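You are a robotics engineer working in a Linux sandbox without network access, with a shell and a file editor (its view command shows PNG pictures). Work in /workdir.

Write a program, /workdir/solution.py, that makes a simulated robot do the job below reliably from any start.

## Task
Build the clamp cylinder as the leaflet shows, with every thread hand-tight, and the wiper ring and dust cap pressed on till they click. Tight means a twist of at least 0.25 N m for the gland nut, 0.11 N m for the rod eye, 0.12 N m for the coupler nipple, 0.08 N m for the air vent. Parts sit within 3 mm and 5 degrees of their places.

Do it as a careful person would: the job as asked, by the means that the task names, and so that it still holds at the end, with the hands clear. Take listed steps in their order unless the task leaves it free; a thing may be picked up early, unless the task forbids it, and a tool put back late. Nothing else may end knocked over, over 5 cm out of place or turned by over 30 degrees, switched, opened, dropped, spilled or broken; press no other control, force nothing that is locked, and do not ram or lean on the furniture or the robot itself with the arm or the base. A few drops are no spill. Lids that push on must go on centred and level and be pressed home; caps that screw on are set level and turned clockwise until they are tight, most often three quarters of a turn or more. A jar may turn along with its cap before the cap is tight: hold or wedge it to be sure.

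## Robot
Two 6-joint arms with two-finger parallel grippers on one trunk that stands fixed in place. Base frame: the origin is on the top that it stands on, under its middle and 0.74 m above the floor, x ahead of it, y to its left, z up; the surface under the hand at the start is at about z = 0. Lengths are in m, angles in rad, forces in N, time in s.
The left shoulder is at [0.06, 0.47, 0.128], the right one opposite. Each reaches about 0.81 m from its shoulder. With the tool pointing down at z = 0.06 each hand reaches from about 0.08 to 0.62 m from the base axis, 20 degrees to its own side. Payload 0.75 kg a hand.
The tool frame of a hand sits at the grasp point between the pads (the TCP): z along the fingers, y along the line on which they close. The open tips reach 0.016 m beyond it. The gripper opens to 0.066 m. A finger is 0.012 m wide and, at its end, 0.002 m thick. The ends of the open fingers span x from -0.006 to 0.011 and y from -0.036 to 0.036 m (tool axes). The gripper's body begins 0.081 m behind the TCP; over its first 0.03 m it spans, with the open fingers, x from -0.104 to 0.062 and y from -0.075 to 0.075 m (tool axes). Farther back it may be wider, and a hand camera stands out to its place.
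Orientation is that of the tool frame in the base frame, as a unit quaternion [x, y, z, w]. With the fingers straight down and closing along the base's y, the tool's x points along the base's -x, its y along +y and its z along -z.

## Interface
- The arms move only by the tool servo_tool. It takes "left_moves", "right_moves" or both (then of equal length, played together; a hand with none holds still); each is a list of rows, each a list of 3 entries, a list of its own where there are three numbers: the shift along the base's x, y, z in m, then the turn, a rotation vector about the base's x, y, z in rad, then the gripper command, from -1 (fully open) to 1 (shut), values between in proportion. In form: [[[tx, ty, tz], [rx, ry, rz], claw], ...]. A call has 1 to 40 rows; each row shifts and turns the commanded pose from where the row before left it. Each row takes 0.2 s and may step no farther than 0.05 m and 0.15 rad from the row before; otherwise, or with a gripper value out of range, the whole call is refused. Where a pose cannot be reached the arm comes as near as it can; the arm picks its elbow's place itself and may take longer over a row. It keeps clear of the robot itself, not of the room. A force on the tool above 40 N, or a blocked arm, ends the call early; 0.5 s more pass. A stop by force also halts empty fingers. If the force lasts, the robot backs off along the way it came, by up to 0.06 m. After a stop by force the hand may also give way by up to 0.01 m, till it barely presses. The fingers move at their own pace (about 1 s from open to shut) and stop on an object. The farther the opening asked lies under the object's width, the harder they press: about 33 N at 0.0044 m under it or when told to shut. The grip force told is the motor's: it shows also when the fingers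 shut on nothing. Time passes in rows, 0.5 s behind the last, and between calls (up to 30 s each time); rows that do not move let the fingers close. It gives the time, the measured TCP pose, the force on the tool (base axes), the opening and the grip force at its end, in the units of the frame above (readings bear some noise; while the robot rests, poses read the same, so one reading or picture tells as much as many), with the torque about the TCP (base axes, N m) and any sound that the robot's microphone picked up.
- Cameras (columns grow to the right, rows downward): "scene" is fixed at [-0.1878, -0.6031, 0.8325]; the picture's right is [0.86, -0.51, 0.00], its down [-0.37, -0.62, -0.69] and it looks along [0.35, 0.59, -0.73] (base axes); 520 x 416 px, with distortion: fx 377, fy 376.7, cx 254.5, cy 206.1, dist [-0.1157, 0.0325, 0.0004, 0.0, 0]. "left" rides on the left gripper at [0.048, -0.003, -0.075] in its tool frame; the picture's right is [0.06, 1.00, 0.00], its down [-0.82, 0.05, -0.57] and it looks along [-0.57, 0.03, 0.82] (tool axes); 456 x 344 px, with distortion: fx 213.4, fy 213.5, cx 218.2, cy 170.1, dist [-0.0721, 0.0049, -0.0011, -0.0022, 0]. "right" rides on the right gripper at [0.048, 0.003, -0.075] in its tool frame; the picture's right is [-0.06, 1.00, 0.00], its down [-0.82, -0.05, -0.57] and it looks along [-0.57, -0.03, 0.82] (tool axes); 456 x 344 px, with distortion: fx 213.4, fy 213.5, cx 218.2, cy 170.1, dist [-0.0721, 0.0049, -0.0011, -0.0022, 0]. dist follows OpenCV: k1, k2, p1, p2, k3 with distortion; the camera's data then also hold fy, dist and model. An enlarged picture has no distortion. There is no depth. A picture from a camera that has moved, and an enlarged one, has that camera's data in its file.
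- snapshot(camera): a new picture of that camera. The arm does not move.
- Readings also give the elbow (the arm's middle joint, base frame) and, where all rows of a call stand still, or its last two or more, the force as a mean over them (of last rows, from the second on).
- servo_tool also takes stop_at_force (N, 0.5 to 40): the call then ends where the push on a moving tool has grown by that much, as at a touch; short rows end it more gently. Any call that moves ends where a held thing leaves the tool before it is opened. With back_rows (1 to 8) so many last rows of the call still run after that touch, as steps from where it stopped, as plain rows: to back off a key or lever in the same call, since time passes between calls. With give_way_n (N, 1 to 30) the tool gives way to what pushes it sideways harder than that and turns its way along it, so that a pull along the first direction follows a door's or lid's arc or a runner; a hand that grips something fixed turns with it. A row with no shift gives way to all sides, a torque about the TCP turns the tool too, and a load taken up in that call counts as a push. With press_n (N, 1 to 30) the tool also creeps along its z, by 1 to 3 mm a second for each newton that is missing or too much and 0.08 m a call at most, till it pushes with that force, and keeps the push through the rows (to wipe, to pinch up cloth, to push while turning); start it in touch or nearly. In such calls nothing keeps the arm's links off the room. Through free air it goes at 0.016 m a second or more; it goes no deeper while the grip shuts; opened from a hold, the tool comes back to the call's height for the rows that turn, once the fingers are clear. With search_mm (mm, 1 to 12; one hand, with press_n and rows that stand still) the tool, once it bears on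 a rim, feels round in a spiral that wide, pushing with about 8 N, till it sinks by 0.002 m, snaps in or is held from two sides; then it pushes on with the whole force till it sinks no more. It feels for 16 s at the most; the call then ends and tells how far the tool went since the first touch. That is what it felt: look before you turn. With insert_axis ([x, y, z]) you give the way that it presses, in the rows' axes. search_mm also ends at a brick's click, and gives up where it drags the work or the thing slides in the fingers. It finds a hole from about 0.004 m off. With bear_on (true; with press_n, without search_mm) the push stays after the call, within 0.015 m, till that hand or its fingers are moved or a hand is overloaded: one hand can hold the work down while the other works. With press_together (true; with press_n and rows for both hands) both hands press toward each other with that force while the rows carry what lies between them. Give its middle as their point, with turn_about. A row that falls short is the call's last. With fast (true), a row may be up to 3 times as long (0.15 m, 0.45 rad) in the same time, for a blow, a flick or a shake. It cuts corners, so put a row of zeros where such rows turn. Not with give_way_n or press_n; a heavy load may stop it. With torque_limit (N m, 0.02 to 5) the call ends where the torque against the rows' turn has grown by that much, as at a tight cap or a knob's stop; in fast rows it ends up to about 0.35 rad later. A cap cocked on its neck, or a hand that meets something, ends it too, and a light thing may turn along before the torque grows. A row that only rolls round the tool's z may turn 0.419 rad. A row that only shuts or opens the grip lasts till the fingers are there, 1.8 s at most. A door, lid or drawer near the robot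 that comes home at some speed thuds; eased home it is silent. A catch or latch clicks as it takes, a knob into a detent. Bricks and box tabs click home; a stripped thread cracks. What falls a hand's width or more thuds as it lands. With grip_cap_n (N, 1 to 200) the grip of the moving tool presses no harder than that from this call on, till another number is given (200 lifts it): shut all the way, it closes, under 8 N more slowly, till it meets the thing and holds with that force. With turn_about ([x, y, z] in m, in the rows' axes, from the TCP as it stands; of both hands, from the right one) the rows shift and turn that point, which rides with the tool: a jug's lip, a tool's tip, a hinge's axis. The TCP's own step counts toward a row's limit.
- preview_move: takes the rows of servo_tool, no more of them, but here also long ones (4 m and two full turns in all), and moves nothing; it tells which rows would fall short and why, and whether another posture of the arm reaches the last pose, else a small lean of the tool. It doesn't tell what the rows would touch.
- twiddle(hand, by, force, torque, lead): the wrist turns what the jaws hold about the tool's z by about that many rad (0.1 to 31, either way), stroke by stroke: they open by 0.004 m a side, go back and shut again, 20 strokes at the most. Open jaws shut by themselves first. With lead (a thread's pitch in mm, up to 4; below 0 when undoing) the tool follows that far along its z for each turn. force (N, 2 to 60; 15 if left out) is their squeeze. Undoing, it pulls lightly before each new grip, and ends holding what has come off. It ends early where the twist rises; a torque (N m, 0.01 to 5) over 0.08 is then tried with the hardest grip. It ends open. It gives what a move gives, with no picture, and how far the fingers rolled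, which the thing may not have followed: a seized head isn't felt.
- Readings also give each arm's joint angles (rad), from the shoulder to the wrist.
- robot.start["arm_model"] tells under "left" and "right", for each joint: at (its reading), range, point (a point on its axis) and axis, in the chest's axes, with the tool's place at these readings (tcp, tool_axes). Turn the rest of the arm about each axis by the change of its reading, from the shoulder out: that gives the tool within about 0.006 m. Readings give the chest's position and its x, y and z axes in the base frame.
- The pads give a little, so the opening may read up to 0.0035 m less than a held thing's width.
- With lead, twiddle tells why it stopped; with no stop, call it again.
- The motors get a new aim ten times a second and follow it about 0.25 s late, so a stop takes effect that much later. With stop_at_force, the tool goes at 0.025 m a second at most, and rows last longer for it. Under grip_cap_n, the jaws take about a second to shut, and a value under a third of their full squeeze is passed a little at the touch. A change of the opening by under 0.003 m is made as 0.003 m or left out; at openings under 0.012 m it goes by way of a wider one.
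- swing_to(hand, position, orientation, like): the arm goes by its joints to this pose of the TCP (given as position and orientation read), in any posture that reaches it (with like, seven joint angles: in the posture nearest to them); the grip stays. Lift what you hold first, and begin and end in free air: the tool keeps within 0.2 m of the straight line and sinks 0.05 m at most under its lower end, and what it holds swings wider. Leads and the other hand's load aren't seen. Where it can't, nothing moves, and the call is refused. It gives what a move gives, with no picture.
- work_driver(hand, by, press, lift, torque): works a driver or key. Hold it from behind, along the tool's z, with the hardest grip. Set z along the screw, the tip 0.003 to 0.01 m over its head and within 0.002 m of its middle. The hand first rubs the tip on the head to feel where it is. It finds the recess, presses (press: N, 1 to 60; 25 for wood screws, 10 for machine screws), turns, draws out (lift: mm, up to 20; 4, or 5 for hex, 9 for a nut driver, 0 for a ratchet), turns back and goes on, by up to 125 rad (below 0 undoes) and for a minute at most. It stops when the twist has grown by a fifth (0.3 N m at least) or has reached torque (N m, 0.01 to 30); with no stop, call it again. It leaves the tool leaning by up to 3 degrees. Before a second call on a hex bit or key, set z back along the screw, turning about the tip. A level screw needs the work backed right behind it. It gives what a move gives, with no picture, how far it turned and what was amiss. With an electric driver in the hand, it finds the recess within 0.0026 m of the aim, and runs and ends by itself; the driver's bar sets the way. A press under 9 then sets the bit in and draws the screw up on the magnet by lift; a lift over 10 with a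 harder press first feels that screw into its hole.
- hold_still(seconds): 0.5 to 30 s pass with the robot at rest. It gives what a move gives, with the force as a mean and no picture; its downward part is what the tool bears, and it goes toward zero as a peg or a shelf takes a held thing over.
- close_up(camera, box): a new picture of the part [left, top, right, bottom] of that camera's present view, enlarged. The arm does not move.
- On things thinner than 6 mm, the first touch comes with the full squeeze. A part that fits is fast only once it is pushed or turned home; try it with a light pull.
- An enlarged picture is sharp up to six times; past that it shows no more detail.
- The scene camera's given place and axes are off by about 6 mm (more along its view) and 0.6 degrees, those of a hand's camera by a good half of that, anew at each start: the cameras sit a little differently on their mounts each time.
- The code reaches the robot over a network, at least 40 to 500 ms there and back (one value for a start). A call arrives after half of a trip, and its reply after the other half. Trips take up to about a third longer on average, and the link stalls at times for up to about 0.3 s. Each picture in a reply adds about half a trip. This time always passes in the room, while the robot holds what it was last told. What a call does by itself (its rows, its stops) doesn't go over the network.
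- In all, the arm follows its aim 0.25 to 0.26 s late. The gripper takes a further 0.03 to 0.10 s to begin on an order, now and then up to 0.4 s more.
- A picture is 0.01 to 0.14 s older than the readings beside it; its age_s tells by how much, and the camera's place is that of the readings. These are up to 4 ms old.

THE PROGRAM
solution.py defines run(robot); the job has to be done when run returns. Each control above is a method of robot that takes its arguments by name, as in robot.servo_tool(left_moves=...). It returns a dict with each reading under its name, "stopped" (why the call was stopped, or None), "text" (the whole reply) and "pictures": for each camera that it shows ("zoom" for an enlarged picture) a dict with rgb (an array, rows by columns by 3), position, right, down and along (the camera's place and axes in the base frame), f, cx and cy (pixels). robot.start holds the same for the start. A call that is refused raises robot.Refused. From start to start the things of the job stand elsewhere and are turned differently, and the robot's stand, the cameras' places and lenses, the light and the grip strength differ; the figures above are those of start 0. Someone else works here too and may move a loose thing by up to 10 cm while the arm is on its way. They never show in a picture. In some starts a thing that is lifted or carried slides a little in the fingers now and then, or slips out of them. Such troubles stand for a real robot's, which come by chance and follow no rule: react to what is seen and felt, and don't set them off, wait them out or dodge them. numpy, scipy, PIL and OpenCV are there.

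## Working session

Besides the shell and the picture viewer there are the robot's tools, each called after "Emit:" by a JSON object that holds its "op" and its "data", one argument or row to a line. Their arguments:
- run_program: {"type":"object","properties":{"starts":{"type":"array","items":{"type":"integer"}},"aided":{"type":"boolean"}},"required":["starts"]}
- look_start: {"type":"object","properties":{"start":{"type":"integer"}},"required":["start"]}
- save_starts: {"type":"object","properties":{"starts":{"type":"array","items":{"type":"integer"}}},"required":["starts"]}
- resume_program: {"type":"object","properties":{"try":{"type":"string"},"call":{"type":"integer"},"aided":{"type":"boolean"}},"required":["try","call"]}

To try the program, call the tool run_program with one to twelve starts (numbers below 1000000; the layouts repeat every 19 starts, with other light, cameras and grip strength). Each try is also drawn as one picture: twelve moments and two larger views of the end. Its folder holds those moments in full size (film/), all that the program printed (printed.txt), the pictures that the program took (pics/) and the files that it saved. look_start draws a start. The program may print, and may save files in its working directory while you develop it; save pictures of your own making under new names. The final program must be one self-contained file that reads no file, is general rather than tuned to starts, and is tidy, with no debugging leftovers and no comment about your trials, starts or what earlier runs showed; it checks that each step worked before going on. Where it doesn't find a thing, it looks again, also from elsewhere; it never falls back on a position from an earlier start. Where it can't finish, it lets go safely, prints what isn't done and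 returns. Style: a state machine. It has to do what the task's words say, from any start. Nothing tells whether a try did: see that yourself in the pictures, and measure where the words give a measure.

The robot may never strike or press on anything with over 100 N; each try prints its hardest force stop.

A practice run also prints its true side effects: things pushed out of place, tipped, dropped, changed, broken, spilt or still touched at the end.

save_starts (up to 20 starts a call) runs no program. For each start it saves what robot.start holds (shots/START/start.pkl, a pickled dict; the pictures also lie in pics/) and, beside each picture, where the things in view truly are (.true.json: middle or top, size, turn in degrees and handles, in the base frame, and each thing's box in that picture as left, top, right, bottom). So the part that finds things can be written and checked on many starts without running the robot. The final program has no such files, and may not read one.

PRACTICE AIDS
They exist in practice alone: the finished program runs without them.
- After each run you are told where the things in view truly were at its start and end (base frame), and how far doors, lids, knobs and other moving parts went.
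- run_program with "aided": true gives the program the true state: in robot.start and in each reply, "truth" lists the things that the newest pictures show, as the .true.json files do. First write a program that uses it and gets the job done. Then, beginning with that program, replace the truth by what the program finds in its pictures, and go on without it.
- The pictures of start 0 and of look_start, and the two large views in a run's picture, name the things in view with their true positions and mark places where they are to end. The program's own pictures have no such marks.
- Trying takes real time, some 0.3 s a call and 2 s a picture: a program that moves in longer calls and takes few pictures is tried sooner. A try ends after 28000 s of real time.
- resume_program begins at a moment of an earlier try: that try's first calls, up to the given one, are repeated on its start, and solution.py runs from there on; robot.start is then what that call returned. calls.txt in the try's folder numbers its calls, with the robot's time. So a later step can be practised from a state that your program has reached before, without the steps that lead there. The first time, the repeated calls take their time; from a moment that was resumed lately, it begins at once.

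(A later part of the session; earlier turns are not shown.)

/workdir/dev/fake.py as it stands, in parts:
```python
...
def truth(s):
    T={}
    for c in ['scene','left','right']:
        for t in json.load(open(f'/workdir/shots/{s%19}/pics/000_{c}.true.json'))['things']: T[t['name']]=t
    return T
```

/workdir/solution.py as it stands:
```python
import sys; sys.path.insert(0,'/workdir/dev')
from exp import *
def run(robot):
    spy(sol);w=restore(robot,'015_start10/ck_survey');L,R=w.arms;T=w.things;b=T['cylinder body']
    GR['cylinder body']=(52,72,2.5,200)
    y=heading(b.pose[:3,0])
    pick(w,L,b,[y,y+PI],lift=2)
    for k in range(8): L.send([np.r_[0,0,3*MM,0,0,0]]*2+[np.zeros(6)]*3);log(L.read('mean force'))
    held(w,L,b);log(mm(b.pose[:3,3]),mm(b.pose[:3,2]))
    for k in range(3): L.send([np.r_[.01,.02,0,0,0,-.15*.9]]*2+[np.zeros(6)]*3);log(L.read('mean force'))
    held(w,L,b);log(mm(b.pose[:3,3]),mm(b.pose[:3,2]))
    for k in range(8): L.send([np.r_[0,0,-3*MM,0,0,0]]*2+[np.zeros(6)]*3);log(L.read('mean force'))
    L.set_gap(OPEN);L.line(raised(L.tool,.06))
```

```bash
cd /workdir && cat src/65_world.py; cat build.py; cat dev/harness.py
```

```text
# ---------------------------------------------------------------- the table and all on it

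class World:
    """Knows where things are, looks for them, and moves the arms among them."""

    def __init__(self, robot):
        self.link = Link(robot)
        self.arms = [Arm(self.link, side) for side in ("left", "right")]
        self.things = {thing.name: thing for thing in (
            Thing("cylinder body", "grey", turned=False),
            Thing("fitting holder", "wood", turned=False),
            Thing("air vent", "brass", (90, 0, 180), False),
            Thing("coupler nipple", "grey", (90, 0, 180), False),
            Thing("rod eye", "grey", (97, 0), False),
            Thing("dust cap", "red", (0, 180, 90)),
            Thing("piston rod", "grey", (0, 95)),
            Thing("stop tube", "grey", (0, 90)),
            Thing("return spring", "green", (0, 90)),
            Thing("guide bush", "brass", (0, 180, 77)),
            Thing("rod seal", "blue", (0, 90)),
            Thing("gland nut", "grey", (0, 180, 90)),
            Thing("wiper ring", "grey", (0, 180, 90)))}
        self.fixed = [(TRUNK, np.eye(4))] + [
            (ARM_FOOT, frame(arm.shoulder * [1, 1, 0])) for arm in self.arms]
        self.leaflet = None
        self.sightings = []

    def bodies(self, without=()):
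        """All that is known to stand about, the arms and what they hold left out."""
        found = self.fixed + ([] if self.leaflet is None else [(SHAPES["leaflet"], self.leaflet)])
        return found + [thing.body for thing in self.things.values() if thing.pose is not None
                        and thing not in without and thing.parent not in self.arms]

    def near(self, view, thing, place):
        """The bodies that may hide a thing at some place from a view."""
        load = self.load(view.arm)
        found = [load.body] if load not in (None, thing) else []
        sight = np.linspace(place, view.pose[:3, 3], 15)
        for body in self.bodies([thing]):
            if clearance(sight, [body], 1.0) < thing.size.max() / 2 + 15 * MM:
                found.append(body)
        return found

    def lost(self):
        return [thing for thing in self.things.values() if thing.spot is thing.parent is None]

    # looking

    def snapshot(self, arm):
        return View(self.link.call("snapshot", camera=arm.side)["pictures"][arm.side], arm)

    def close_up(self, arm, points, margin):
        """An enlarged view of some points and a margin around them."""
        lens = arm.lens
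        seen = carry(inverse(arm.tool @ arm.mount), points)
        slopes = seen[:, :2] / np.maximum(seen[:, 2:], 0.02)
        slopes = slopes * (1 + lens["dist"][0] * np.minimum((slopes ** 2).sum(1, keepdims=True), 2))
        pixels = slopes * lens["f"] + [lens["cx"], lens["cy"]]
        size = np.array(np.shape(lens["rgb"])[1::-1])
        span = np.ptp(pixels, axis=0) + 2 * margin * lens["f"] / max(seen[:, 2].mean(), 0.02)
        half = size / 2 * np.clip((span / size).max(), 1 / 6, 0.95)
        middle = np.clip((pixels.min(0) + pixels.max(0)) / 2, half, size - half)
        corners = [int(round(value)) for value in np.r_[middle - half, middle + half]]
        return View(self.link.call("close_up", camera=arm.side, box=corners)["pictures"]["zoom"], arm)

    def spread(self, arm):
        """How far a resting thing may seem to be from level and from the table."""
        count = len({tuple(s.q) for s in self.sightings if s.arm is arm})
        height, tilt = (1 * MM, 0.01) if count > 4 else (8 * MM, 0.05)
        return [5 * MM, 5 * MM, height, tilt, tilt, 0.15]

    def note(self, thing, fit):
        """Takes in a fit of a thing on the table."""
        pose = thing.levelled(fit.pose)
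        doubt = 4 * MM + 5 * self.spread(fit.view.arm)[2]
        if thing.spot is None or norm(pose[:3, 3] - thing.pose[:3, 3]) > doubt \
                or norm(difference(pose, thing.pose)[3:]) > 0.3:
            thing.put_at(pose)
        if fit.score > 0.3:
            self.sightings.append(Sighting(fit, thing.spot))

    def inspect(self, arm):
        """Takes a picture, follows the known things in it and looks for the lost ones."""
        view = self.snapshot(arm)
        table = cv2.morphologyEx((view.tint("table") > 0.7).astype(np.uint8), cv2.MORPH_OPEN,
                                 np.ones((7, 7), np.uint8))
        if not table.any():
            return view
        todo = cv2.fillConvexPoly(0 * table, cv2.convexHull(cv2.findNonZero(table)), 1) > 0
        held = [thing.body for thing in self.things.values() if thing.parent is arm]
        robot = view.fingers() + held + self.fixed + arm.bodies(view.q)[3:]
        todo &= ~grown(view.cover(robot), 5)
        noted = []
        for tint in TINTS:
            queue = blobs(todo & (view.tint(tint) > 0.5))
            while queue:
                pixels = queue.pop(0)
                mask = np.zeros_like(todo)
                mask[pixels[:, 1], pixels[:, 0]] = True
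                if table[grown(mask, 7) & ~grown(mask, 3)].mean() < 0.3 \
                        or np.percentile(view.tint(tint)[mask], 80) < 0.9:
                    continue
                thing, fit = self.identify(view, tint, pixels, noted)
                if thing:
                    noted.append(thing)
                    self.note(thing, fit)
                    todo &= ~grown(view.cover([(thing.shape, fit.pose)]), 2)
                    queue += blobs(mask & todo)
        calibrate(self.arms, self.sightings, 5)
        return view

    def identify(self, view, tint, pixels, noted):
        """Which thing a patch of some tint shows, and its fit."""
        centre, reach = pixels.mean(0), np.ptp(pixels, axis=0).max() / 3 + 3
        spread, likely = self.spread(view.arm), []
        place = view.on_level(centre, 0.02)
        if unit(view.pose[:3, 3] - place)[2] < 0.6:
            return None, None
        for thing in self.things.values():
            if thing.tint == tint and thing not in noted and thing.parent is None:
                pose = thing.resting(view.on_level(centre, thing.centre[2]), 0, thing.tilts[0])
                if 0.3 < len(pixels) / max(view.cover([(thing.shape, pose)]).sum(), 1) < 3:
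                    likely.append(thing)
        for thing in likely:
            if thing.spot:
                shift = view.on_level(centre, thing.middle[2]) - thing.middle
                if norm(shift) < 5 * spread[2] + thing.size.max() / 2:
                    fit = match(view, thing, [frame(shift) @ thing.pose], reach, spread,
                                self.near(view, thing, thing.middle))
                    if fit and fit.quality > 0.4:
                        return thing, fit
        if all(thing.spot for thing in likely):
            return None, None
        close = self.close_up(view.arm, view.on_level(pixels, 0.02), 15 * MM)
        best = None, None
        for thing in likely:
            tilts = thing.tilts[:1] if thing.last_seen is None else thing.tilts
            guesses = []
            for pose in thing.ways_to_rest(place, tilts):
                middle = carry(pose, thing.centre)
                guesses.append(frame(view.on_level(centre, middle[2]) - middle) @ pose)
            fit = match(close, thing, guesses, reach * close.f / view.f, spread,
                        self.near(close, thing, place))
            if fit and fit.quality > (best[1].quality if best[1] else 0.5):
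                best = thing, fit
        return best

    def measure(self, arm, thing):
        """Takes a close look at a thing on the table; tells whether it is still there."""
        view = self.close_up(arm, carry(thing.pose, thing.points), 8 * MM)
        fit = match(view, thing, [thing.pose], 6 * MM / view.pixel_size(thing.middle),
                    self.spread(arm), self.near(view, thing, thing.middle))
        if fit is None or fit.quality < 0.4:
            return False
        self.note(thing, fit)
        calibrate(self.arms, self.sightings)
        return True

    def locate_leaflet(self, views):
        """Finds the leaflet as the patch of its size where no view shows the table."""
        xs, ys = np.arange(-0.1, 0.9, 4 * MM), np.arange(-0.75, 0.75, 4 * MM)
        cells = grid(xs, ys, [0.0])
        bare, shown = np.zeros(len(cells)), np.zeros(len(cells), bool)
        for view in views:
            pixels = view.project(cells)
            inside = view.contains(pixels) & (unit(view.pose[:3, 3] - cells)[:, 2] > 0.4)
            u, v = pixels[inside].round().astype(int).T
            bare[inside] += view.tint("table")[v, u] > 0.7
            shown[inside] |= ~grown(view.cover(view.fingers()), 5)[v, u]
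        bare = np.minimum(bare / 2, 1).reshape(len(xs), -1).astype(np.float32)
        offsets, best = square(0.26, 65), (-np.inf, None)
        for yaw in np.radians(np.arange(-130, -49, 2)):
            x, y = (offsets @ rot(Z * yaw)[:2, :2]).T
            foot = (abs(x) < 0.21) & (abs(y) < 0.096)
            rim = (abs(x) < 0.24) & (abs(y + 0.05) < 0.076) & ~foot
            kernel = (rim / rim.sum() - 4 * foot / foot.sum()).reshape(131, 131)
            merit = cv2.filter2D(bare, -1, kernel.astype(np.float32), borderType=cv2.BORDER_CONSTANT)
            if merit.max() > best[0]:
                best = merit.max(), frame(cells[merit.argmax()], rot(Z * yaw))
        self.leaflet = best[1]
        return best[0]

    def survey(self):
        """Looks over the whole table with both hands, which also calibrates them."""
        for arm in self.arms:
            arm.follow(arm.paced([arm.q, arm.aloft(arm.q[0], 0.28), arm.aloft(0, 0.25)], FAST))
        cells, views = self.table_cells(), []
        for arm in self.arms:
            wanted = np.where(cells[:, 1] * np.sign(arm.shoulder[1]) > -0.1, 1, 0.15)
            tour = list(itertools.islice(self.outlooks(arm, cells, wanted), 9))
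            while tour:
                self.go(arm, tour.pop(np.argmin([abs(q - arm.q).max() for q in tour])))
                views.append(self.inspect(arm))
            self.park(arm)
        calibrate(self.arms, self.sightings, 5)
        self.locate_leaflet(views)

    def find(self, thing):
        """Looks for a lost thing, first around where it was last seen, then everywhere."""
        cells = self.table_cells()
        last = np.zeros(3) if thing.last_seen is None else thing.last_seen
        nearby = np.exp(-(norm((cells - last)[:, :2], axis=1) / 0.15) ** 2)
        for wanted, count in ((nearby, 3), (np.ones(len(cells)), 9)):
            for arm in sorted(self.arms, key=lambda arm: norm(arm.shoulder - last)):
                for q in itertools.islice(self.outlooks(arm, cells, wanted), count):
                    self.go(arm, q)
                    self.inspect(arm)
                    if thing.pose is not None:
                        return
                self.park(arm)
        raise Trouble(f"the {thing} is nowhere to be seen")

    def table_cells(self):
        cells = grid(np.arange(-0.06, 0.54, 0.03), np.arange(-0.57, 0.58, 0.03), [0.005])
        return cells[~hidden(cells, Z, [(shape, pose) for shape, pose in self.fixed[1:]])]

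    def outlooks(self, arm, cells, wanted):
        """High postures, each chosen to show much of what the earlier ones did not."""
        view = View(arm.lens, arm)
        free, options, chosen = ~grown(view.cover(view.fingers()), 15), [], []
        screens, inward = self.bodies(), -np.sign(arm.shoulder[1])
        for waist, radius, yaw, tilt in grid(np.radians(np.arange(-15, 80, 15)), (0.2, 0.28, 0.36, 0.44),
                                             np.radians(np.arange(-150, 151, 30)), (-0.35, 0, 0.3)):
            view.q = arm.aloft(waist * inward, radius, yaw, tilt)
            if view.q is None or clearance(carry(view.tool, PALM_SKIN), self.fixed, 0.06) < 0.05 \
                    or clearance(carry(view.tool, PALM_SKIN), [WALLS]) < 0.02:
                continue
            pixels, eye = view.project(cells), view.pose[:3, 3]
            shown = view.contains(pixels, 25) & (unit(eye - cells)[:, 2] > 0.75)
            shown[shown] = free[tuple(pixels[shown, ::-1].astype(int).T)]
            options.append((view.q, eye, shown))
        while options:
            q = chosen[-1] if chosen else arm.q
            merits = [(wanted[shown] ** 2).sum() / (1 + 0.1 * abs(option - q).max())
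                      * (1 + 0.4 * min([1.5] + [abs(option - old)[3:].max() for old in chosen]))
                      for option, _, shown in options]
            q, eye, shown = options.pop(np.argmax(merits))
            shown[shown] = ~hidden(cells[shown], eye, screens)
            wanted = np.where(shown, 0.4 * wanted, wanted)
            chosen.append(q)
            yield q

    # moving

    def load(self, arm):
        return next((thing for thing in self.things.values() if thing.parent is arm), None)

    def obstacles(self, arm, without=()):
        others = [body for other in self.arms if other is not arm for body in other.bodies(other.q)]
        return self.bodies(without) + others + [WALLS]

    def room(self, arm, q, obstacles, gap=None, loaded=True):
        """How much room hand, load and forearm have at a posture, up to 3 cm."""
        tool, joints, _ = arm.chain(q + arm.offsets)
        points, load = hand_skin(arm.gap if gap is None else gap), self.load(arm)
        if load and loaded:
            points = np.vstack([points, carry(load.local, load.points)])
        points = carry(tool, points)
        floor = 0.265 if self.leaflet is None else 0
        forearm = clearance(np.linspace(joints[2], joints[3], 8), obstacles, 0.07) - 0.04
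        return min(clearance(points, obstacles), points[:, 2].min() - floor, forearm)

    def route(self, arm, goal):
        """Joint vectors that lead to a goal by the shortest way with room to spare."""
        obstacles, start = self.obstacles(arm), arm.q
        ends = min(self.room(arm, q, obstacles) for q in (start, goal))
        best = np.inf, None
        for height, radius in ((0, 1), (0.09, 1), (0.14, 1), (0.19, 1), (0.24, 1), (0.31, 1),
                               (0.31, 0.36), (0.33, 0.26)):
            up, down = (arm.rising(q, height, radius) for q in (start, goal))
            count = 3 + int(abs(down[-1] - up[-1]) @ [25, 25, 25, 10, 10, 6])
            across = list(np.linspace(up[-1], down[-1], count))
            path = up + across[1:-1] + down[::-1]
            cost = abs(np.diff(path, axis=0) * [2, 2, 2, 1, 1, 0.3]).max(1).sum()
            if cost >= best[0]:
                continue
            tight = min(self.room(arm, q, obstacles) for q in across)
            least = min([tight] + [self.room(arm, q, obstacles) for q in up + down])
            cost += 150 * (0.03 - tight)
            if least > min(8 * MM, ends - 1.5 * MM) and cost < best[0]:
                best = cost, path
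        if best[1] is None:
            raise Trouble("no free way for the arm")
        return best[1]

    def go(self, arm, goal):
        """Moves through free air to a posture."""
        for _ in range(3):
            stop = arm.follow(arm.paced(self.route(arm, goal), FAST))
            if stop:
                raise Trouble(stop)
            if norm(difference(arm.tool, arm.tool_at(goal)) * [1, 1, 1, .2, .2, .2]) < 0.025:
                return
        raise Trouble(f"the {arm.side} arm did not get there")

    def park(self, arm):
        self.go(arm, arm.aloft(0, 0.25))
import glob,sys
s='\n\n'.join(open(f).read() for f in sorted(glob.glob('/workdir/src/*.py')))
open('/workdir/dev/sol.py','w').write(s)
if 'final' in sys.argv: open('/workdir/solution.py','w').write(s)
"""dev only: logs calls and pictures"""
import pickle,numpy as np,cv2,time
np.set_printoptions(precision=4,suppress=True,linewidth=200)
class Logged:
    def __init__(s,robot):
        s._r=robot;s.start=robot.start;s.Refused=robot.Refused;s.f=open('log.pkl','wb');s.n=0;s.put('start',{},robot.start)
    def put(s,name,a,r):
        r=dict(r)
        if r.get('pictures'):
            r['pictures']={k:dict(p,rgb=cv2.imencode('.png',np.asarray(p['rgb']))[1]) for k,p in r['pictures'].items()}
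        pickle.dump((s.n,name,a,r),s.f);s.f.flush()
    def __getattr__(s,name):
        def f(**a):
            r=getattr(s._r,name)(**a);s.n+=1;s.put(name,a,r);return r
        return f
def load(d):
    f=open(d+'/log.pkl','rb');out=[]
    while 1:
        try: e=pickle.load(f)
        except EOFError: return out
        for p in (e[3].get('pictures') or {}).values(): p['rgb']=cv2.imdecode(p['rgb'],1)
        out.append(e)
def spy_match(sol):
    m0=sol.match
    def m(view,thing,guesses,*a):
        f=m0(view,thing,guesses,*a)
        if view.f>220: print('   zoom',view.arm.link.robot.n,thing.name,'-' if f is None else f'q{f.quality:.2f} e{f.score:.2f} n{f.count} {sol.carry(f.pose,thing.centre).round(3)}')
        return f
    sol.match=m
def save(w,name,extra=None):
    r=w.link.robot;w.link.robot=None;pickle.dump((r.n,w,extra),open(f'ck_{name}_{r.n}.pkl','wb'));w.link.robot=r
def restore(robot,path):
    import glob
    n,w,extra=pickle.load(open(glob.glob('/workdir/runs/'+path+'*.pkl')[0],'rb'));w.link.robot=Logged(robot);w.link.robot.n=n;w.link.last.update(robot.start);return w
_log=None
def log(*a):
    global _log
    if _log is None: _log=open('dbg.txt','a')
    print(*a,file=_log,flush=True)
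def mm(x): return (np.asarray(x)*1e3).round(1)
def shot(view,bodies,name,others=(),sc=1):
    im=cv2.resize(view.rgb[:,:,::-1].copy(),None,fx=sc,fy=sc)
    for sh,P in bodies:
        for u in view.outline(sh,P,others)[1]: cv2.circle(im,tuple(np.round(((u+.5)*sc-.5)*16).astype(int)),16,(0,255,0),-1,cv2.LINE_AA,4)
    cv2.putText(im,name,(4,14),0,.5,(255,255,0),1);cv2.imwrite(f'v_{name.replace(" ","_")}.png',im)
def spy(sol,draw=True):
    m0=sol.match
    def m(view,thing,guesses,reach,spread,others,*a,**k):
        f=m0(view,thing,guesses,reach,spread,others,*a,**k)
        if view.f>220:
            n=view.arm.link.robot.n
            log('   zoom',n,thing.name,'-' if f is None else f'q{f.quality:.2f} e{f.score:.2f} n{f.count} {mm(sol.carry(f.pose,thing.centre))}',mm(sol.difference(f.pose,guesses[0])) if f and len(guesses)==1 else '')
            if draw and len(guesses)==1: shot(view,[(thing.shape,f.pose if f else guesses[0])],f'{n:04d} {thing.name}',others)
        return f
    sol.match=m
    c0=sol.Link.call
    def c(s,control,**a):
        r=c0(s,control,**a)
        if control not in('snapshot','close_up'):
            side=a.get('hand') or ('left' if 'left_moves' in a else 'right')
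            log('  ',s.robot.n,f"t{r['time']:.0f}",control[:5],side[0],len(a.get(side+'_moves',[])),{k:v for k,v in a.items() if 'moves' not in k and k!='hand'} or '',mm(r[side+'_position']),'F',' '.join(f'{x:.0f}' for x in r[side+'_ft_force']),'Tz',r[side+'_ft_torque'][2],'roll',r[side+'_joint angles'][6],'gap',round(r[side+'_finger_gap']*1e3,1),round(r[side+'_grip_force']),r['stopped'] or '',' '.join(l for l in r['text'].split('\n') if not l.startswith(('time','left','right','chest','pictures','stopped')))[:300],{k:v for k,v in r.items() if not k.startswith(('left','right','chest','stopped')) and k not in('time','text','pictures','truth')} or '')
        return r
    sol.Link.call=c
```

```bash
cd /workdir && cat dev/exp.py; cat solution.py; cat dev/fake.py
```

```text
import sol
from sol import *
from harness import *
GR={"piston rod":(18,90,2.5,200),"stop tube":(26,10,2.5,200),"return spring":(35.4,22,2.5,15),"guide bush":(46,11,2.5,200),"rod seal":(30,2,2.5,4),
    "gland nut":(58,8,1,200),"wiper ring":(35,3,2.5,15),"dust cap":(23,9,2.5,10),"cylinder body":(52,85,2.5,200),
    "air vent":(17,10.5,1,200),"coupler nipple":(22,11.5,1,200),"rod eye":(16,26,1,200)}
def choose(w,arm,poses,rise,gap,without,cost=lambda P:0):
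    obs=w.obstacles(arm,without);best=(-9,None)
    for P in poses:
        qs=[arm.solve(raised(P,h)) for h in(0,rise/2,rise)]
        if any(q is None for q in qs): continue
        pts=hand_skin(gap)
        room=min(clearance(carry(arm.tool_at(q),pts),obs) for q in qs)
        m=min(room,.012)+.1*room-.0012*abs(qs[0][5])-.002*abs(qs[0][3])-cost(P)
        if m>best[0]: best=(m,P,room)
    log('  choose room',mm(best[2]),'q',arm.solve(best[1]).round(2))
    return best[1]
def over(P,tips,dx,yaw):
    R=pointing(yaw);return frame(P[:3,3]+Z*(tips+16)*MM-R[:,0]*dx*MM,R)
def stage(arm,G,hs,pace=SLOW,**o):
    for h in hs:
        s=arm.line(raised(G,h*MM),pace,**o);log('     at',h,'miss',mm(difference(arm.tool,raised(G,h*MM))))
        if s: return s
def settle(arm,G,**k):
    n=arm.link.robot.n;m=difference(arm.tool,G);arm.settle(G,**k);log('     settled',mm(m),'->',mm(difference(arm.tool,G)),'in',arm.link.robot.n-n)
def pick(w,arm,t,yaws=None,lift=40):
    width,tips,dx,cap=GR[t.name];gap=min(OPEN,(width+20)*MM)
    rise=max(0.045,t.size[2]-tips*MM+0.012) if t.name!='piston rod' else .085
    if yaws is None: yaws=np.arange(24)*PI/12
    G=choose(w,arm,[over(t.pose,tips,dx,y) for y in yaws],rise,gap,[t]);yaw=heading(-G[:3,0])
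    arm.claw=1-2*gap/OPEN
    w.go(arm,arm.solve(raised(G,rise+.015)));stage(arm,G,[rise*1e3])
    if t.spot and not w.measure(arm,t):
        t.lose();arm.line(raised(arm.tool,.08));w.find(t);return pick(w,arm,t,yaws,lift)
    G=over(t.pose,tips,dx,yaw);stage(arm,G,[14,5,0]);settle(arm,G,aside=1.3*MM,height=1.5*MM)
    arm.set_gap(0,grip_cap_n=cap)
    t.put_on(arm,inverse(arm.tool)@t.pose)
    arm.line(raised(arm.tool,lift*MM))
    held(w,arm,t)
def held(w,arm,t):
    pts=carry(t.pose,t.points);view=w.close_up(arm,pts,5*MM)
    f=Fit(view,t.shape,t.pose,[2*MM,1*MM,2*MM,.03,.08,.08],axes=view.tool[:3,:3],reach=3*MM)
    loc=inverse(view.tool)@f.pose
    log('   held',t,f'e{f.score:.2f} n{f.count}',mm(loc[:3,3]),'axis',mm(loc[:3,2]),'change',mm(difference(loc,t.local)))
    shot(view,[(t.shape,f.pose)],f'{arm.link.robot.n:04d} held {t}')
    if f.score>.3: t.local=loc
def tool_for(t,target,yaw):
    """tool pose that puts the held thing at target (any spin)"""
    R=pointing(yaw);a=R@t.local[:3,2];R=rot(unit(np.cross(a,Z))*angle_between(a,Z))@R
    return frame(target[:3,3]-R@t.local[:3,3],R)
def hover(w,arm,t,at,rise,yaws=None):
    b=w.things['cylinder body'];tg=lambda:b.pose@frame(np.array(at)*MM)
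    if yaws is None: yaws=np.arange(24)*PI/12
    G=choose(w,arm,[tool_for(t,tg(),y) for y in yaws],rise*MM,arm.gap,[x for x in w.things.values() if x is b or x.parent is b]);yaw=heading(-G[:3,0])
    w.go(arm,arm.solve(raised(G,rise*MM+.008)));stage(arm,G,[rise])
    held(w,arm,t);assert w.measure(arm,b)
    return tool_for(t,tg(),yaw)
def release(w,arm,t,up,by=16):
    b=w.things['cylinder body'];t.put_on(b,inverse(b.pose)@t.pose);log('   left at',mm(t.local[:3,3]))
    arm.set_gap(min(OPEN,arm.gap+by*MM));arm.line(raised(arm.tool,up*MM))
def look(w,arm,t,name,m=15):
    v=w.close_up(arm,carry(t.pose,t.points),m*MM);shot(v,[],f'{arm.link.robot.n:04d} {name}');return v
def press(arm,n,rows=5,**o): return arm.send([np.zeros(6)]*rows,press_n=n,**o)
def where(w,t,name=''): b=w.things['cylinder body'];log('   ',name,t,'in body frame',mm((inverse(b.pose)@t.pose)[:3,3]),'axis',mm(t.pose[:2,2]))
def roll(arm,to,lead=0,step=.14,**o):
    q=arm.q;a=to-q[5];n=int(abs(a)/step)+1
    e=arm.solve(raised(arm.tool,-lead*MM*a/2/PI),-1) if lead else q.copy();e[5]=to
    return arm.follow(list(np.linspace(q,e,n+1)),**o)
def seat(w,arm,t,name='',sz=5):
    b=w.things['cylinder body'];view=w.close_up(arm,carry(t.pose,t.points),8*MM);o=w.near(view,t,t.middle)
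    f=Fit(view,t.shape,t.pose,[2*MM,2*MM,sz*MM,.03,.03,.01 if t.turned else .3],o,reach=3*MM)
    loc=inverse(b.pose)@f.pose
    log('   SEAT',t,f'e{f.score:.2f} n{f.count}',mm(loc[:3,3]),'axis',mm(loc[:2,2]),'yaw',round(heading(loc[:3,0]),2))
    shot(view,[(t.shape,f.pose)],f'{arm.link.robot.n:04d} seat {t}',o)
    if f.score>.3: t.put_on(b,loc)
    return loc[2,3]
def on_axis(arm,point,q5,dx):
    """vertical tool pose with the grasp centre at point and the roll joint at q5"""
    yaw=0.
    P=frame(point,pointing(0));w_=heading(point-arm.shoulder)
    for _ in range(2):
        R=pointing(w_+yaw);P=frame(point-R[:,0]*dx*MM,R);yaw+=arm.solve(P,-1)[5]-q5 if _==0 else 0
    return P
import sys; sys.path.insert(0,'/workdir/dev')
from exp import *
def run(robot):
    spy(sol);w=restore(robot,'015_start10/ck_survey');L,R=w.arms;T=w.things;b=T['cylinder body']
    GR['cylinder body']=(52,72,2.5,200)
    y=heading(b.pose[:3,0])
    pick(w,L,b,[y,y+PI],lift=2)
    for k in range(8): L.send([np.r_[0,0,3*MM,0,0,0]]*2+[np.zeros(6)]*3);log(L.read('mean force'))
    held(w,L,b);log(mm(b.pose[:3,3]),mm(b.pose[:3,2]))
    for k in range(3): L.send([np.r_[.01,.02,0,0,0,-.15*.9]]*2+[np.zeros(6)]*3);log(L.read('mean force'))
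    held(w,L,b);log(mm(b.pose[:3,3]),mm(b.pose[:3,2]))
    for k in range(8): L.send([np.r_[0,0,-3*MM,0,0,0]]*2+[np.zeros(6)]*3);log(L.read('mean force'))
    L.set_gap(OPEN);L.line(raised(L.tool,.06))
import pickle,types,numpy as np,json
np.set_printoptions(precision=4,suppress=True,linewidth=200)
def start(s): return pickle.load(open(f'/workdir/shots/{s}/start.pkl','rb'))
def fake(s): return types.SimpleNamespace(start=start(s))
def truth(s):
    T={}
    for c in ['scene','left','right']:
        for t in json.load(open(f'/workdir/shots/{s%19}/pics/000_{c}.true.json'))['things']: T[t['name']]=t
    return T
```

```bash
cd /workdir; ls runs | tail -40; cat dev/lab.py; cat dev/t13.py
```

```text
002_start1
003_start1
004_start0
005_start0
006_start0
007_start0
008_start0
008_start2
008_start3
009_start1
011_start0
012_start1
012_start11
012_start12
012_start13
012_start17
012_start5
012_start8
013_start6
014_start2
015_start10
016_start10
017_start10
018_start10
019_start10
020_start10
021_start10
022_start10
023_start10
024_start10
025_start10
026_start10
027_start10
028_start10
029_start10
030_start10
031_start10
032_start10
033_start10
from sol import *;from fake import *;from harness import *
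import glob,sys
def true_pose(n,t):
    c=np.array(t['centre']);Rz=rot(Z*np.radians(t['yaw']))
    if t.get('tilt',0)>45:
        R=Rz@rot(X*np.radians(t['tilt']));return frame(c*[1,1,0]+Z*{'air vent':.0085}.get(n,.011)-R[:,2]*t['size'][2]/2,R)
    return frame(c*[1,1,0]+(Rz@[-.0115,0,0] if n=='cylinder body' else 0),Rz)
def views(d):
    L=load(d);lk=Link(types.SimpleNamespace(start=L[0][3]));A={s:Arm(lk,s) for s in('left','right')};V=[];T={}
    for n,name,a,r in L:
        lk.last.update(r)
        for t in r.get('truth',[]): T.setdefault(t['name'],t)
        if name in('snapshot','close_up') and a['camera']!='scene':
            v=View(r['pictures'][a['camera'] if name=='snapshot' else 'zoom'],A[a['camera']]);v.n=n;v.zoom=name=='close_up';V.append(v)
    return list(A.values()),V,{n:true_pose(n,t) for n,t in T.items()}
def draw(v,bodies,sc=2,im=None,col=(0,255,0),others=()):
    if im is None: im=cv2.resize(v.rgb[:,:,::-1].copy(),None,fx=sc,fy=sc,interpolation=cv2.INTER_CUBIC)
    for sh,P in bodies:
        for u in v.outline(sh,P,others)[1]: cv2.circle(im,tuple(np.round(((u+.5)*sc-.5)*16).astype(int)),14,col,-1,cv2.LINE_AA,4)
    return im
def tile(ims,c,f='/tmp/a.png'):
    ims=list(ims);ims+=[ims[0]*0]*(-len(ims)%c);cv2.imwrite(f,np.vstack([np.hstack(ims[i:i+c]) for i in range(0,len(ims),c)]))
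def cal(d):
    A,V,T=views(d);spots={n:Spot(P.copy()) for n,P in T.items()}
    for it in range(3):
        S=[]
        for v in V:
            out={n:v.outline(SHAPES[n],s.pose) for n,s in spots.items() if n!='leaflet'}
            out={n:o for n,o in out.items() if len(o[0])>12 and unit(v.pose[:3,3]-T[n][:3,3])[2]>.6}
            if not out: continue
            sh=np.zeros(2)
            if it==0:
                G=grid(*[np.arange(-30,31,1.5)]*2);best=(-9,)
                for ro in np.arange(-.09,.1,.03):
                    R=rot(Z*ro)[:2,:2];sc=sum(v.agreement((o[1]-v.middle)@R.T+v.middle,o[2],G,1.5) for o in out.values())
                    if sc.max()>best[0]: best=(sc.max(),R,G[sc.argmax()])
            for n,o in out.items():
                P=spots[n].pose
                if it==0:
                    u=v.project(P[:3,3]);P=frame(v.on_level((u-v.middle)@best[1].T+v.middle+best[2],P[2,3]),P[:3,:3])
                f=Fit(v,SHAPES[n],P,[.01,.01,.01,.05,.05,.1],[(SHAPES[m],s.pose) for m,s in spots.items() if m!=n and it],reach=(5 if it==0 else 3)*MM)
                if f.score>0.35: s=Sighting(f,spots[n]);s.n=n;s.score=f.score;S.append(s)
        calibrate(A,S,8)
    return A,V,T,spots,S
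if __name__=='__main__':
    for d in sorted(glob.glob('../runs/01[12]_*')):
        t=time.time();A,V,T,spots,S=cal(d)
        print(d,len(S),'chi2 med/90',np.percentile([(s.linearised()[0]**2).sum() for s in S],[50,90]).round(1),round(time.time()-t))
        print('  ',' '.join(f"{n.split()[-1][:4]}{np.round((spots[n].pose-T[n])[:2,3]*1e3,1)}" for n in T if n!='leaflet'))
        for a in A: print('  ',(a.offsets*1e3).round(),(difference(a.mount,a.given_mount)*1e3).round(1))
        pickle.dump(([(a.offsets,a.mount) for a in A],{n:s.pose for n,s in spots.items()}),open(d+'/cal.pkl','wb'))
def calibrated(d):
    A,V,T=views(d);c,P=pickle.load(open(d+'/cal.pkl','rb'))
    for a,(o,m) in zip(A,c): a.offsets,a.mount=o,m
    return A,V,T,P
def crop(v,im,sc,p,half,size=160):
    u=(v.project(p)+.5)*sc-.5;return cv2.resize(cv2.getRectSubPix(im,(int(2*half*sc),)*2,tuple(u)),(size,size))
def plot(curves,title,W=700,H=240):
    im=np.full((H,W,3),255,np.uint8);A=np.concatenate([c for c in curves]);lo,hi=np.nanmin(A),np.nanmax(A)+1e-9
    st=10**np.floor(np.log10((hi-lo)/1.5));y=lambda v:int(H-8-(v-lo)/(hi-lo)*(H-24))
    for g in np.arange(np.ceil(lo/st)*st,hi,st): cv2.line(im,(0,y(g)),(W,y(g)),(220,220,220));cv2.putText(im,f'{g:g}',(0,y(g)),0,.35,(0,0,0))
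    for c,col in zip(curves,[(255,0,0),(0,0,255),(0,150,0),(0,0,0)]):
        p=[(int(30+i*(W-35)/len(c)),y(v)) for i,v in enumerate(c) if np.isfinite(v)]
        cv2.polylines(im,[np.array(p)],False,col,1,cv2.LINE_AA)
        for q in p: cv2.circle(im,q,1,col,-1)
    cv2.putText(im,title,(W//2,12),0,.5,(0,0,0));return im
from fake import *
S={'L':np.array([.06,.47]),'R':np.array([.06,-.47])}
names=['air vent','coupler nipple','dust cap','piston rod','stop tube','return spring','guide bush','rod seal','gland nut','wiper ring','rod eye']
print('st  barrel       L   R | nip L R | vent L R |',' '.join(n.split()[-1][:6].ljust(6) for n in names))
for s in range(19):
    T=truth(s);b=T['cylinder body'];m=np.array(b['centre'][:2]);a=np.radians(b['yaw']);u=np.array([np.cos(a),np.sin(a)]);c=m-u*.0115
    d=lambda p:'%2.0f/%2.0f'%tuple(100*np.linalg.norm(p-S[x]) for x in 'LR')
    print('%2d'%s,'%5.2f %5.2f'%tuple(c),d(c),'|',d(c+u*.074),'|',d(c-u*.06),'|',' '.join((d(np.array(T[n]['centre'][:2])) if n in T else '-').ljust(6) for n in names),T.get('fitting holder',{}).get('centre',[0,0])[:2],T.get('fitting holder',{}).get('yaw'))
```

View /workdir/start0/pics/000_scene.png

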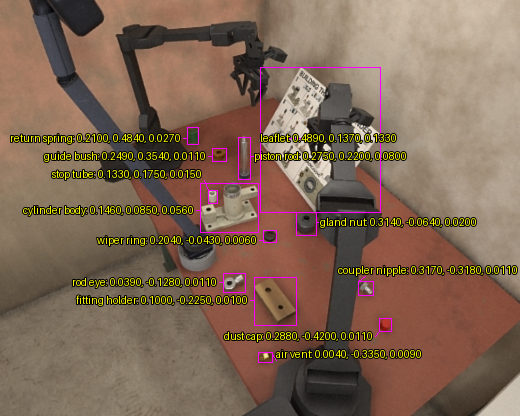

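```bash
cd /workdir/dev && python3 t13.py; python3 - <<'E'
from fake import *
T=truth(0)
for n,t in T.items(): print(n,{k:v for k,v in t.items() if k not in('name','box')})
E
```

```text
st  barrel       L   R | nip L R | vent L R | vent   nipple cap    rod    tube   spring bush   seal   nut    ring   eye   
 0  0.16  0.08 40/56 | 37/57 | 43/56 | 81/15  83/30  92/23  33/72  30/65  15/97  22/85  -      59/48  53/45  60/34  [0.1, -0.225] -90.0
 1  0.42 -0.17 73/47 | 70/54 | 77/41 | 60/35  45/57  79/20  24/75  52/46  32/63  23/89  33/61  61/40  92/15  66/28  [0.1, -0.225] -90.0
 2  0.13 -0.03 51/44 | 58/37 | 45/50 | 77/24  55/52  81/14  17/78  27/83  25/75  41/67  49/50  79/39  59/43  71/24  [0.1, -0.225] -90.0
 3  0.12  0.09 39/56 | 32/63 | 44/50 | 47/54  78/17  71/30  40/61  34/69  21/80  23/96  14/80  54/41  62/41  77/18  [0.1, -0.225] -90.0
 4  0.05  0.19 28/66 | 35/59 | 22/72 | 57/43  92/14  78/34  44/62  33/67  24/80  21/76  51/46  52/51  85/36  82/14  [0.1, -0.225] -90.0
 5  0.01  0.15 32/62 | 25/70 | 38/56 | 85/18  86/23  57/42  54/41  25/79  34/60  35/69  42/55  66/40  70/25  71/29  [0.1, -0.225] -90.0
 6  0.28 -0.09 60/44 | 53/48 | 66/42 | 46/49  74/22  63/31  14/80  31/63  30/66  31/70  41/55  83/18  75/20  74/30  [0.099, -0.258] -90.0
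 7  0.19 -0.05 54/44 | 60/37 | 48/50 | 70/30  69/34  52/42  24/85  16/82  21/73  37/66  38/57  60/45  81/15  62/32  [0.1, -0.225] -90.0
 8  0.08  0.22 25/69 | 32/62 | 20/74 | 71/31  69/37  43/53  32/66  49/63  27/83  23/77  39/63  53/43  72/42  61/33  [0, 0] None
 9  0.26 -0.00 51/51 | 45/53 | 57/49 | 79/19  55/39  78/28  34/69  39/69  16/93  35/62  46/67  67/41  86/23  80/34  [0.1, -0.175] -90.0
10  0.22  0.02 48/51 | 55/44 | 42/57 | 88/23  57/37  70/39  36/64  31/63  15/85  57/48  52/43  81/15  69/32  62/39  [0.1, -0.225] -90.0
11  0.07 -0.12 59/35 | 58/38 | 60/34 | 82/13  62/40  82/13  35/64  23/74  34/71  32/63  24/71  69/27  41/53  69/40  [-0.005, -0.279] -108.0
12  0.13 -0.00 48/47 | 55/40 | 42/53 | 67/29  56/38  79/19  64/40  51/56  26/70  21/73  43/59  49/51  74/32  72/25  [0.05, -0.275] -90.0
13  0.22 -0.01 50/49 | 48/47 | 53/52 | 77/28  31/63  77/32  43/61  14/94  -      38/57  31/68  61/35  71/27  71/25  [0.05, -0.175] -90.0
14  0.28  0.08 45/59 | 40/59 | 50/59 | 55/39  75/20  54/41  59/47  22/76  36/73  29/66  16/83  70/32  48/48  80/22  [0.1, -0.225] -90.0
15  0.27 -0.03 54/49 | 55/43 | 54/53 | 52/42  78/30  -      45/50  14/83  20/75  27/78  28/67  79/36  77/21  93/30  [0.1, -0.225] -90.0
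16  0.20  0.21 29/70 | 23/77 | 35/64 | 58/46  85/15  69/46  19/75  40/54  21/90  37/75  29/65  42/55  66/29  51/58  [0, 0] None
17  0.31 -0.08 60/47 | 53/52 | 66/42 | 55/44  43/55  -      44/50  42/61  20/75  21/85  29/85  77/22  83/42  57/38  [0.1, -0.225] -90.0
18  0.23 -0.06 56/44 | 61/44 | 52/45 | 88/21  40/60  71/40  44/50  37/69  46/60  32/69  38/59  83/14  54/40  70/30  [0.1, -0.225] -90.0
cylinder body {'centre': [0.146, 0.085, 0.056], 'size': [0.167, 0.076, 0.112], 'yaw': 169.0, 'tilt': 0, 'foot_top_z': [0.0, 0.112]}
piston rod {'centre': [0.275, 0.22, 0.08], 'size': [0.039, 0.039, 0.159], 'yaw': 23.0, 'tilt': 0, 'foot_top_z': [0.0, 0.159]}
stop tube {'centre': [0.133, 0.175, 0.015], 'size': [0.026, 0.026, 0.03], 'yaw': 11.0, 'tilt': 0, 'foot_top_z': [0.0, 0.03]}
return spring {'centre': [0.21, 0.484, 0.027], 'size': [0.036, 0.036, 0.053], 'yaw': 54.0, 'tilt': 0, 'foot_top_z': [0.0, 0.053]}
guide bush {'centre': [0.249, 0.354, 0.011], 'size': [0.046, 0.046, 0.022], 'yaw': -60.0, 'tilt': 0, 'foot_top_z': [0.0, 0.022]}
coupler nipple {'centre': [0.317, -0.318, 0.011], 'size': [0.025, 0.022, 0.04], 'yaw': 7.0, 'tilt': 90, 'foot_top_z': [0.0, 0.022]}
air vent {'centre': [0.004, -0.335, 0.009], 'size': [0.02, 0.017, 0.03], 'yaw': -106.0, 'tilt': 90, 'foot_top_z': [0.0, 0.017]}
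dust cap {'centre': [0.288, -0.42, 0.011], 'size': [0.023, 0.023, 0.022], 'yaw': 97.0, 'tilt': 0, 'foot_top_z': [0.0, 0.023]}
gland nut {'centre': [0.314, -0.064, 0.02], 'size': [0.058, 0.058, 0.039], 'yaw': 106.0, 'tilt': 0, 'foot_top_z': [0.0, 0.039]}
wiper ring {'centre': [0.204, -0.043, 0.006], 'size': [0.035, 0.035, 0.012], 'yaw': 122.0, 'tilt': 0, 'foot_top_z': [0.0, 0.012]}
rod eye {'centre': [0.039, -0.128, 0.011], 'size': [0.034, 0.024, 0.052], 'yaw': -89.0, 'tilt': 97, 'foot_top_z': [-0.004, 0.026]}
leaflet {'centre': [0.489, 0.137, 0.133], 'size': [0.42, 0.193, 0.265], 'yaw': -97.0, 'tilt': 0, 'foot_top_z': [0.0, 0.265]}
fitting holder {'centre': [0.1, -0.225, 0.01], 'size': [0.11, 0.052, 0.02], 'yaw': -90.0, 'tilt': 0, 'foot_top_z': [0.0, 0.02]}
```

```bash
cd /workdir/runs; ls 031_start10 016_start10 | head -80; tail -40 031_start10/dbg.txt | cut -c1-220
```

```text
016_start10:
calls.txt
ck_rod_84.pkl
ck_rodin_97.pkl
dbg.txt
film
film.png
log.pkl
pics
printed.txt
solution.py
v_0071_piston_rod.png
v_0084_held_piston_rod.png
v_0087_held_piston_rod.png
v_0088_cylinder_body.png
v_0090_above.png
v_0097_rod_in.png

031_start10:
calls.txt
ck_wiperin_325.pkl
ck_wiperover_311.pkl
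dbg.txt
film
film.png
log.pkl
pics
printed.txt
solution.py
v_0287_wiper_ring.png
v_0293_held_wiper_ring.png
v_0296_held_wiper_ring.png
v_0297_cylinder_body.png
v_0315_held_wiper_ring.png
v_0322_held_wiper_ring.png
v_0325_seat_wiper_ring.png
     wiper ring in body frame [  0.8   0.8 137. ] axis [-0.7 12.6]
   316 t524 servo r 6 {'press_n': 5} [219.3  15.2 152.8] F 3 8 7 Tz -0.01 roll -0.023 gap 33.5 33   
     wiper ring in body frame [  0.3   0.5 132.4] axis [-5.8 -4.2]
   317 t526 servo r 6 {'press_n': 10} [219.1  15.1 152.7] F 2 4 11 Tz 0.04 roll -0.023 gap 33.5 33   
     wiper ring in body frame [ -0.    0.5 132.4] axis [-11.3 -21.7]
   318 t528 servo r 6 {'press_n': 15} [219.   15.  152.5] F 1 2 15 Tz -0.02 roll -0.023 gap 33.5 33   
     wiper ring in body frame [ -0.2   0.5 132.2] axis [-15.2 -34.5]
   319 t530 servo r 6 {'press_n': 20} [218.9  15.3 152.1] F 1 -1 22 Tz -0.08 roll -0.023 gap 33.5 33   
     wiper ring in body frame [ -0.8   0.5 131.8] axis [-19.5 -48.4]
   320 t532 servo r 6 {'press_n': 26} [219.   15.6 149. ] F -0 -2 28 Tz -0.05 roll -0.023 gap 33.5 32  heard: snap {'heard': 'snap'}
     wiper ring in body frame [ -1.3   0.6 128.8] axis [-22.9 -59. ]
   321 t533 servo r 8 {'stop_at_force': 1} [218.9  15.8 149.1] F -1 -0 2 Tz 0.0 roll -0.023 gap 33.5 32 stopped in row 3 (right hand): the force on the tool changed by as much as was asked; the commanded pose now lies on
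     wiper ring in body frame [ -1.4   0.5 128.9] axis [-23.2 -60.4]
   held wiper ring e0.33 n233 [ 4.4 -0.  18.6] axis [ -46.4    0.5 -998.9] change [ 1.3  0.  -2.1 -3.8 57.1  0.9]
     wiper ring in body frame [ -0.1   0.1 130.9] axis [-4.8 -6.2]
   left at [ -0.1   0.1 130.9]
   323 t534 servo r 1  [219.   15.8 149.2] F -0 0 -1 Tz -0.03 roll -0.023 gap 45.6 0   
   324 t536 servo r 3  [218.7  14.6 166.1] F -3 -7 -2 Tz 0.03 roll -0.023 gap 45.6 0   
   SEAT wiper ring e0.64 n122 [ -0.2   0.  131.5] axis [ 5.6 -0.6] yaw 2.29
   326 t537 servo r 1  [218.7  13.3 169.4] F -3 -9 -3 Tz 0.09 roll -0.005 gap 45.6 0   
   327 t538 servo r 1  [218.3  14.5 165.5] F 0 2 2 Tz 0.05 roll 0.0 gap 45.6 0   
   328 t539 servo r 1  [217.5  13.5 164. ] F 0 1 1 Tz 0.03 roll 0.0 gap 45.6 0   
   329 t540 servo r 1  [217.9  13.8 162.9] F 3 8 1 Tz 0.03 roll 0.0 gap 45.6 0   
   330 t541 servo r 1  [218.6  13.9 165.9] F -1 -2 -3 Tz 0.01 roll 0.0 gap 45.6 0   
     settled [ 0.3 -0.1  3.9  5.  -4.5  5.3] -> [ 0.2  0.5  0.3 -1.6 -0.4  0.3] in 4
   331 t542 servo r 1  [219.4  15.  166.2] F -2 -1 0 Tz -0.02 roll 0.0 gap 17.5 33   
   332 t544 servo r 3  [219.6  14.9 166.2] F 4 10 1 Tz 0.17 roll 0.096 gap 17.5 33   
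   333 t545 servo r 3  [219.9  14.8 166.1] F 3 10 2 Tz 0.16 roll 0.199 gap 17.5 33   
   334 t546 servo r 3  [219.8  14.3 166.2] F 1 0 -1 Tz 0.1 roll 0.298 gap 17.5 34   
   335 t548 servo r 3  [220.1  14.2 166.1] F 2 2 -2 Tz 0.08 roll 0.401 gap 17.5 32   
   336 t549 servo r 2  [220.8  14.3 166.3] F 2 5 -0 Tz 0.17 roll 0.492 gap 17.5 33   
   337 t552 servo r 15  [218.9  10.7 166.1] F -0 -2 -0 Tz 0.21 roll 2.505 gap 17.5 33   
   338 t554 servo r 3  [219.2  10.8 166.1] F 0 -2 -1 Tz -0.08 roll 2.416 gap 17.5 33   
   339 t555 servo r 3  [219.3  10.9 166.1] F -0 0 0 Tz -0.04 roll 2.314 gap 17.5 33   
   340 t556 servo r 3  [219.5  11.4 166.1] F 2 5 1 Tz -0.18 roll 2.217 gap 17.5 33   
   341 t557 servo r 2  [219.3  10.9 166.3] F -4 -10 -16 Tz -0.07 roll 2.215 gap 17.5 33   
   342 t558 servo r 2  [219.2  10.7 167.4] F -3 -9 -19 Tz -0.02 roll 2.215 gap 17.5 33   
   343 t560 servo r 2  [219.3  11.  168.9] F -5 -13 -24 Tz 0.04 roll 2.215 gap 17.5 33   
   344 t561 servo r 2  [219.6  11.4 172.6] F -5 -15 -26 Tz -0.01 roll 2.215 gap 17.5 33   
   345 t562 servo r 1  [220.8  14.8 185.7] F -0 -0 -3 Tz -0.01 roll 2.215 gap 40.6 0   
```

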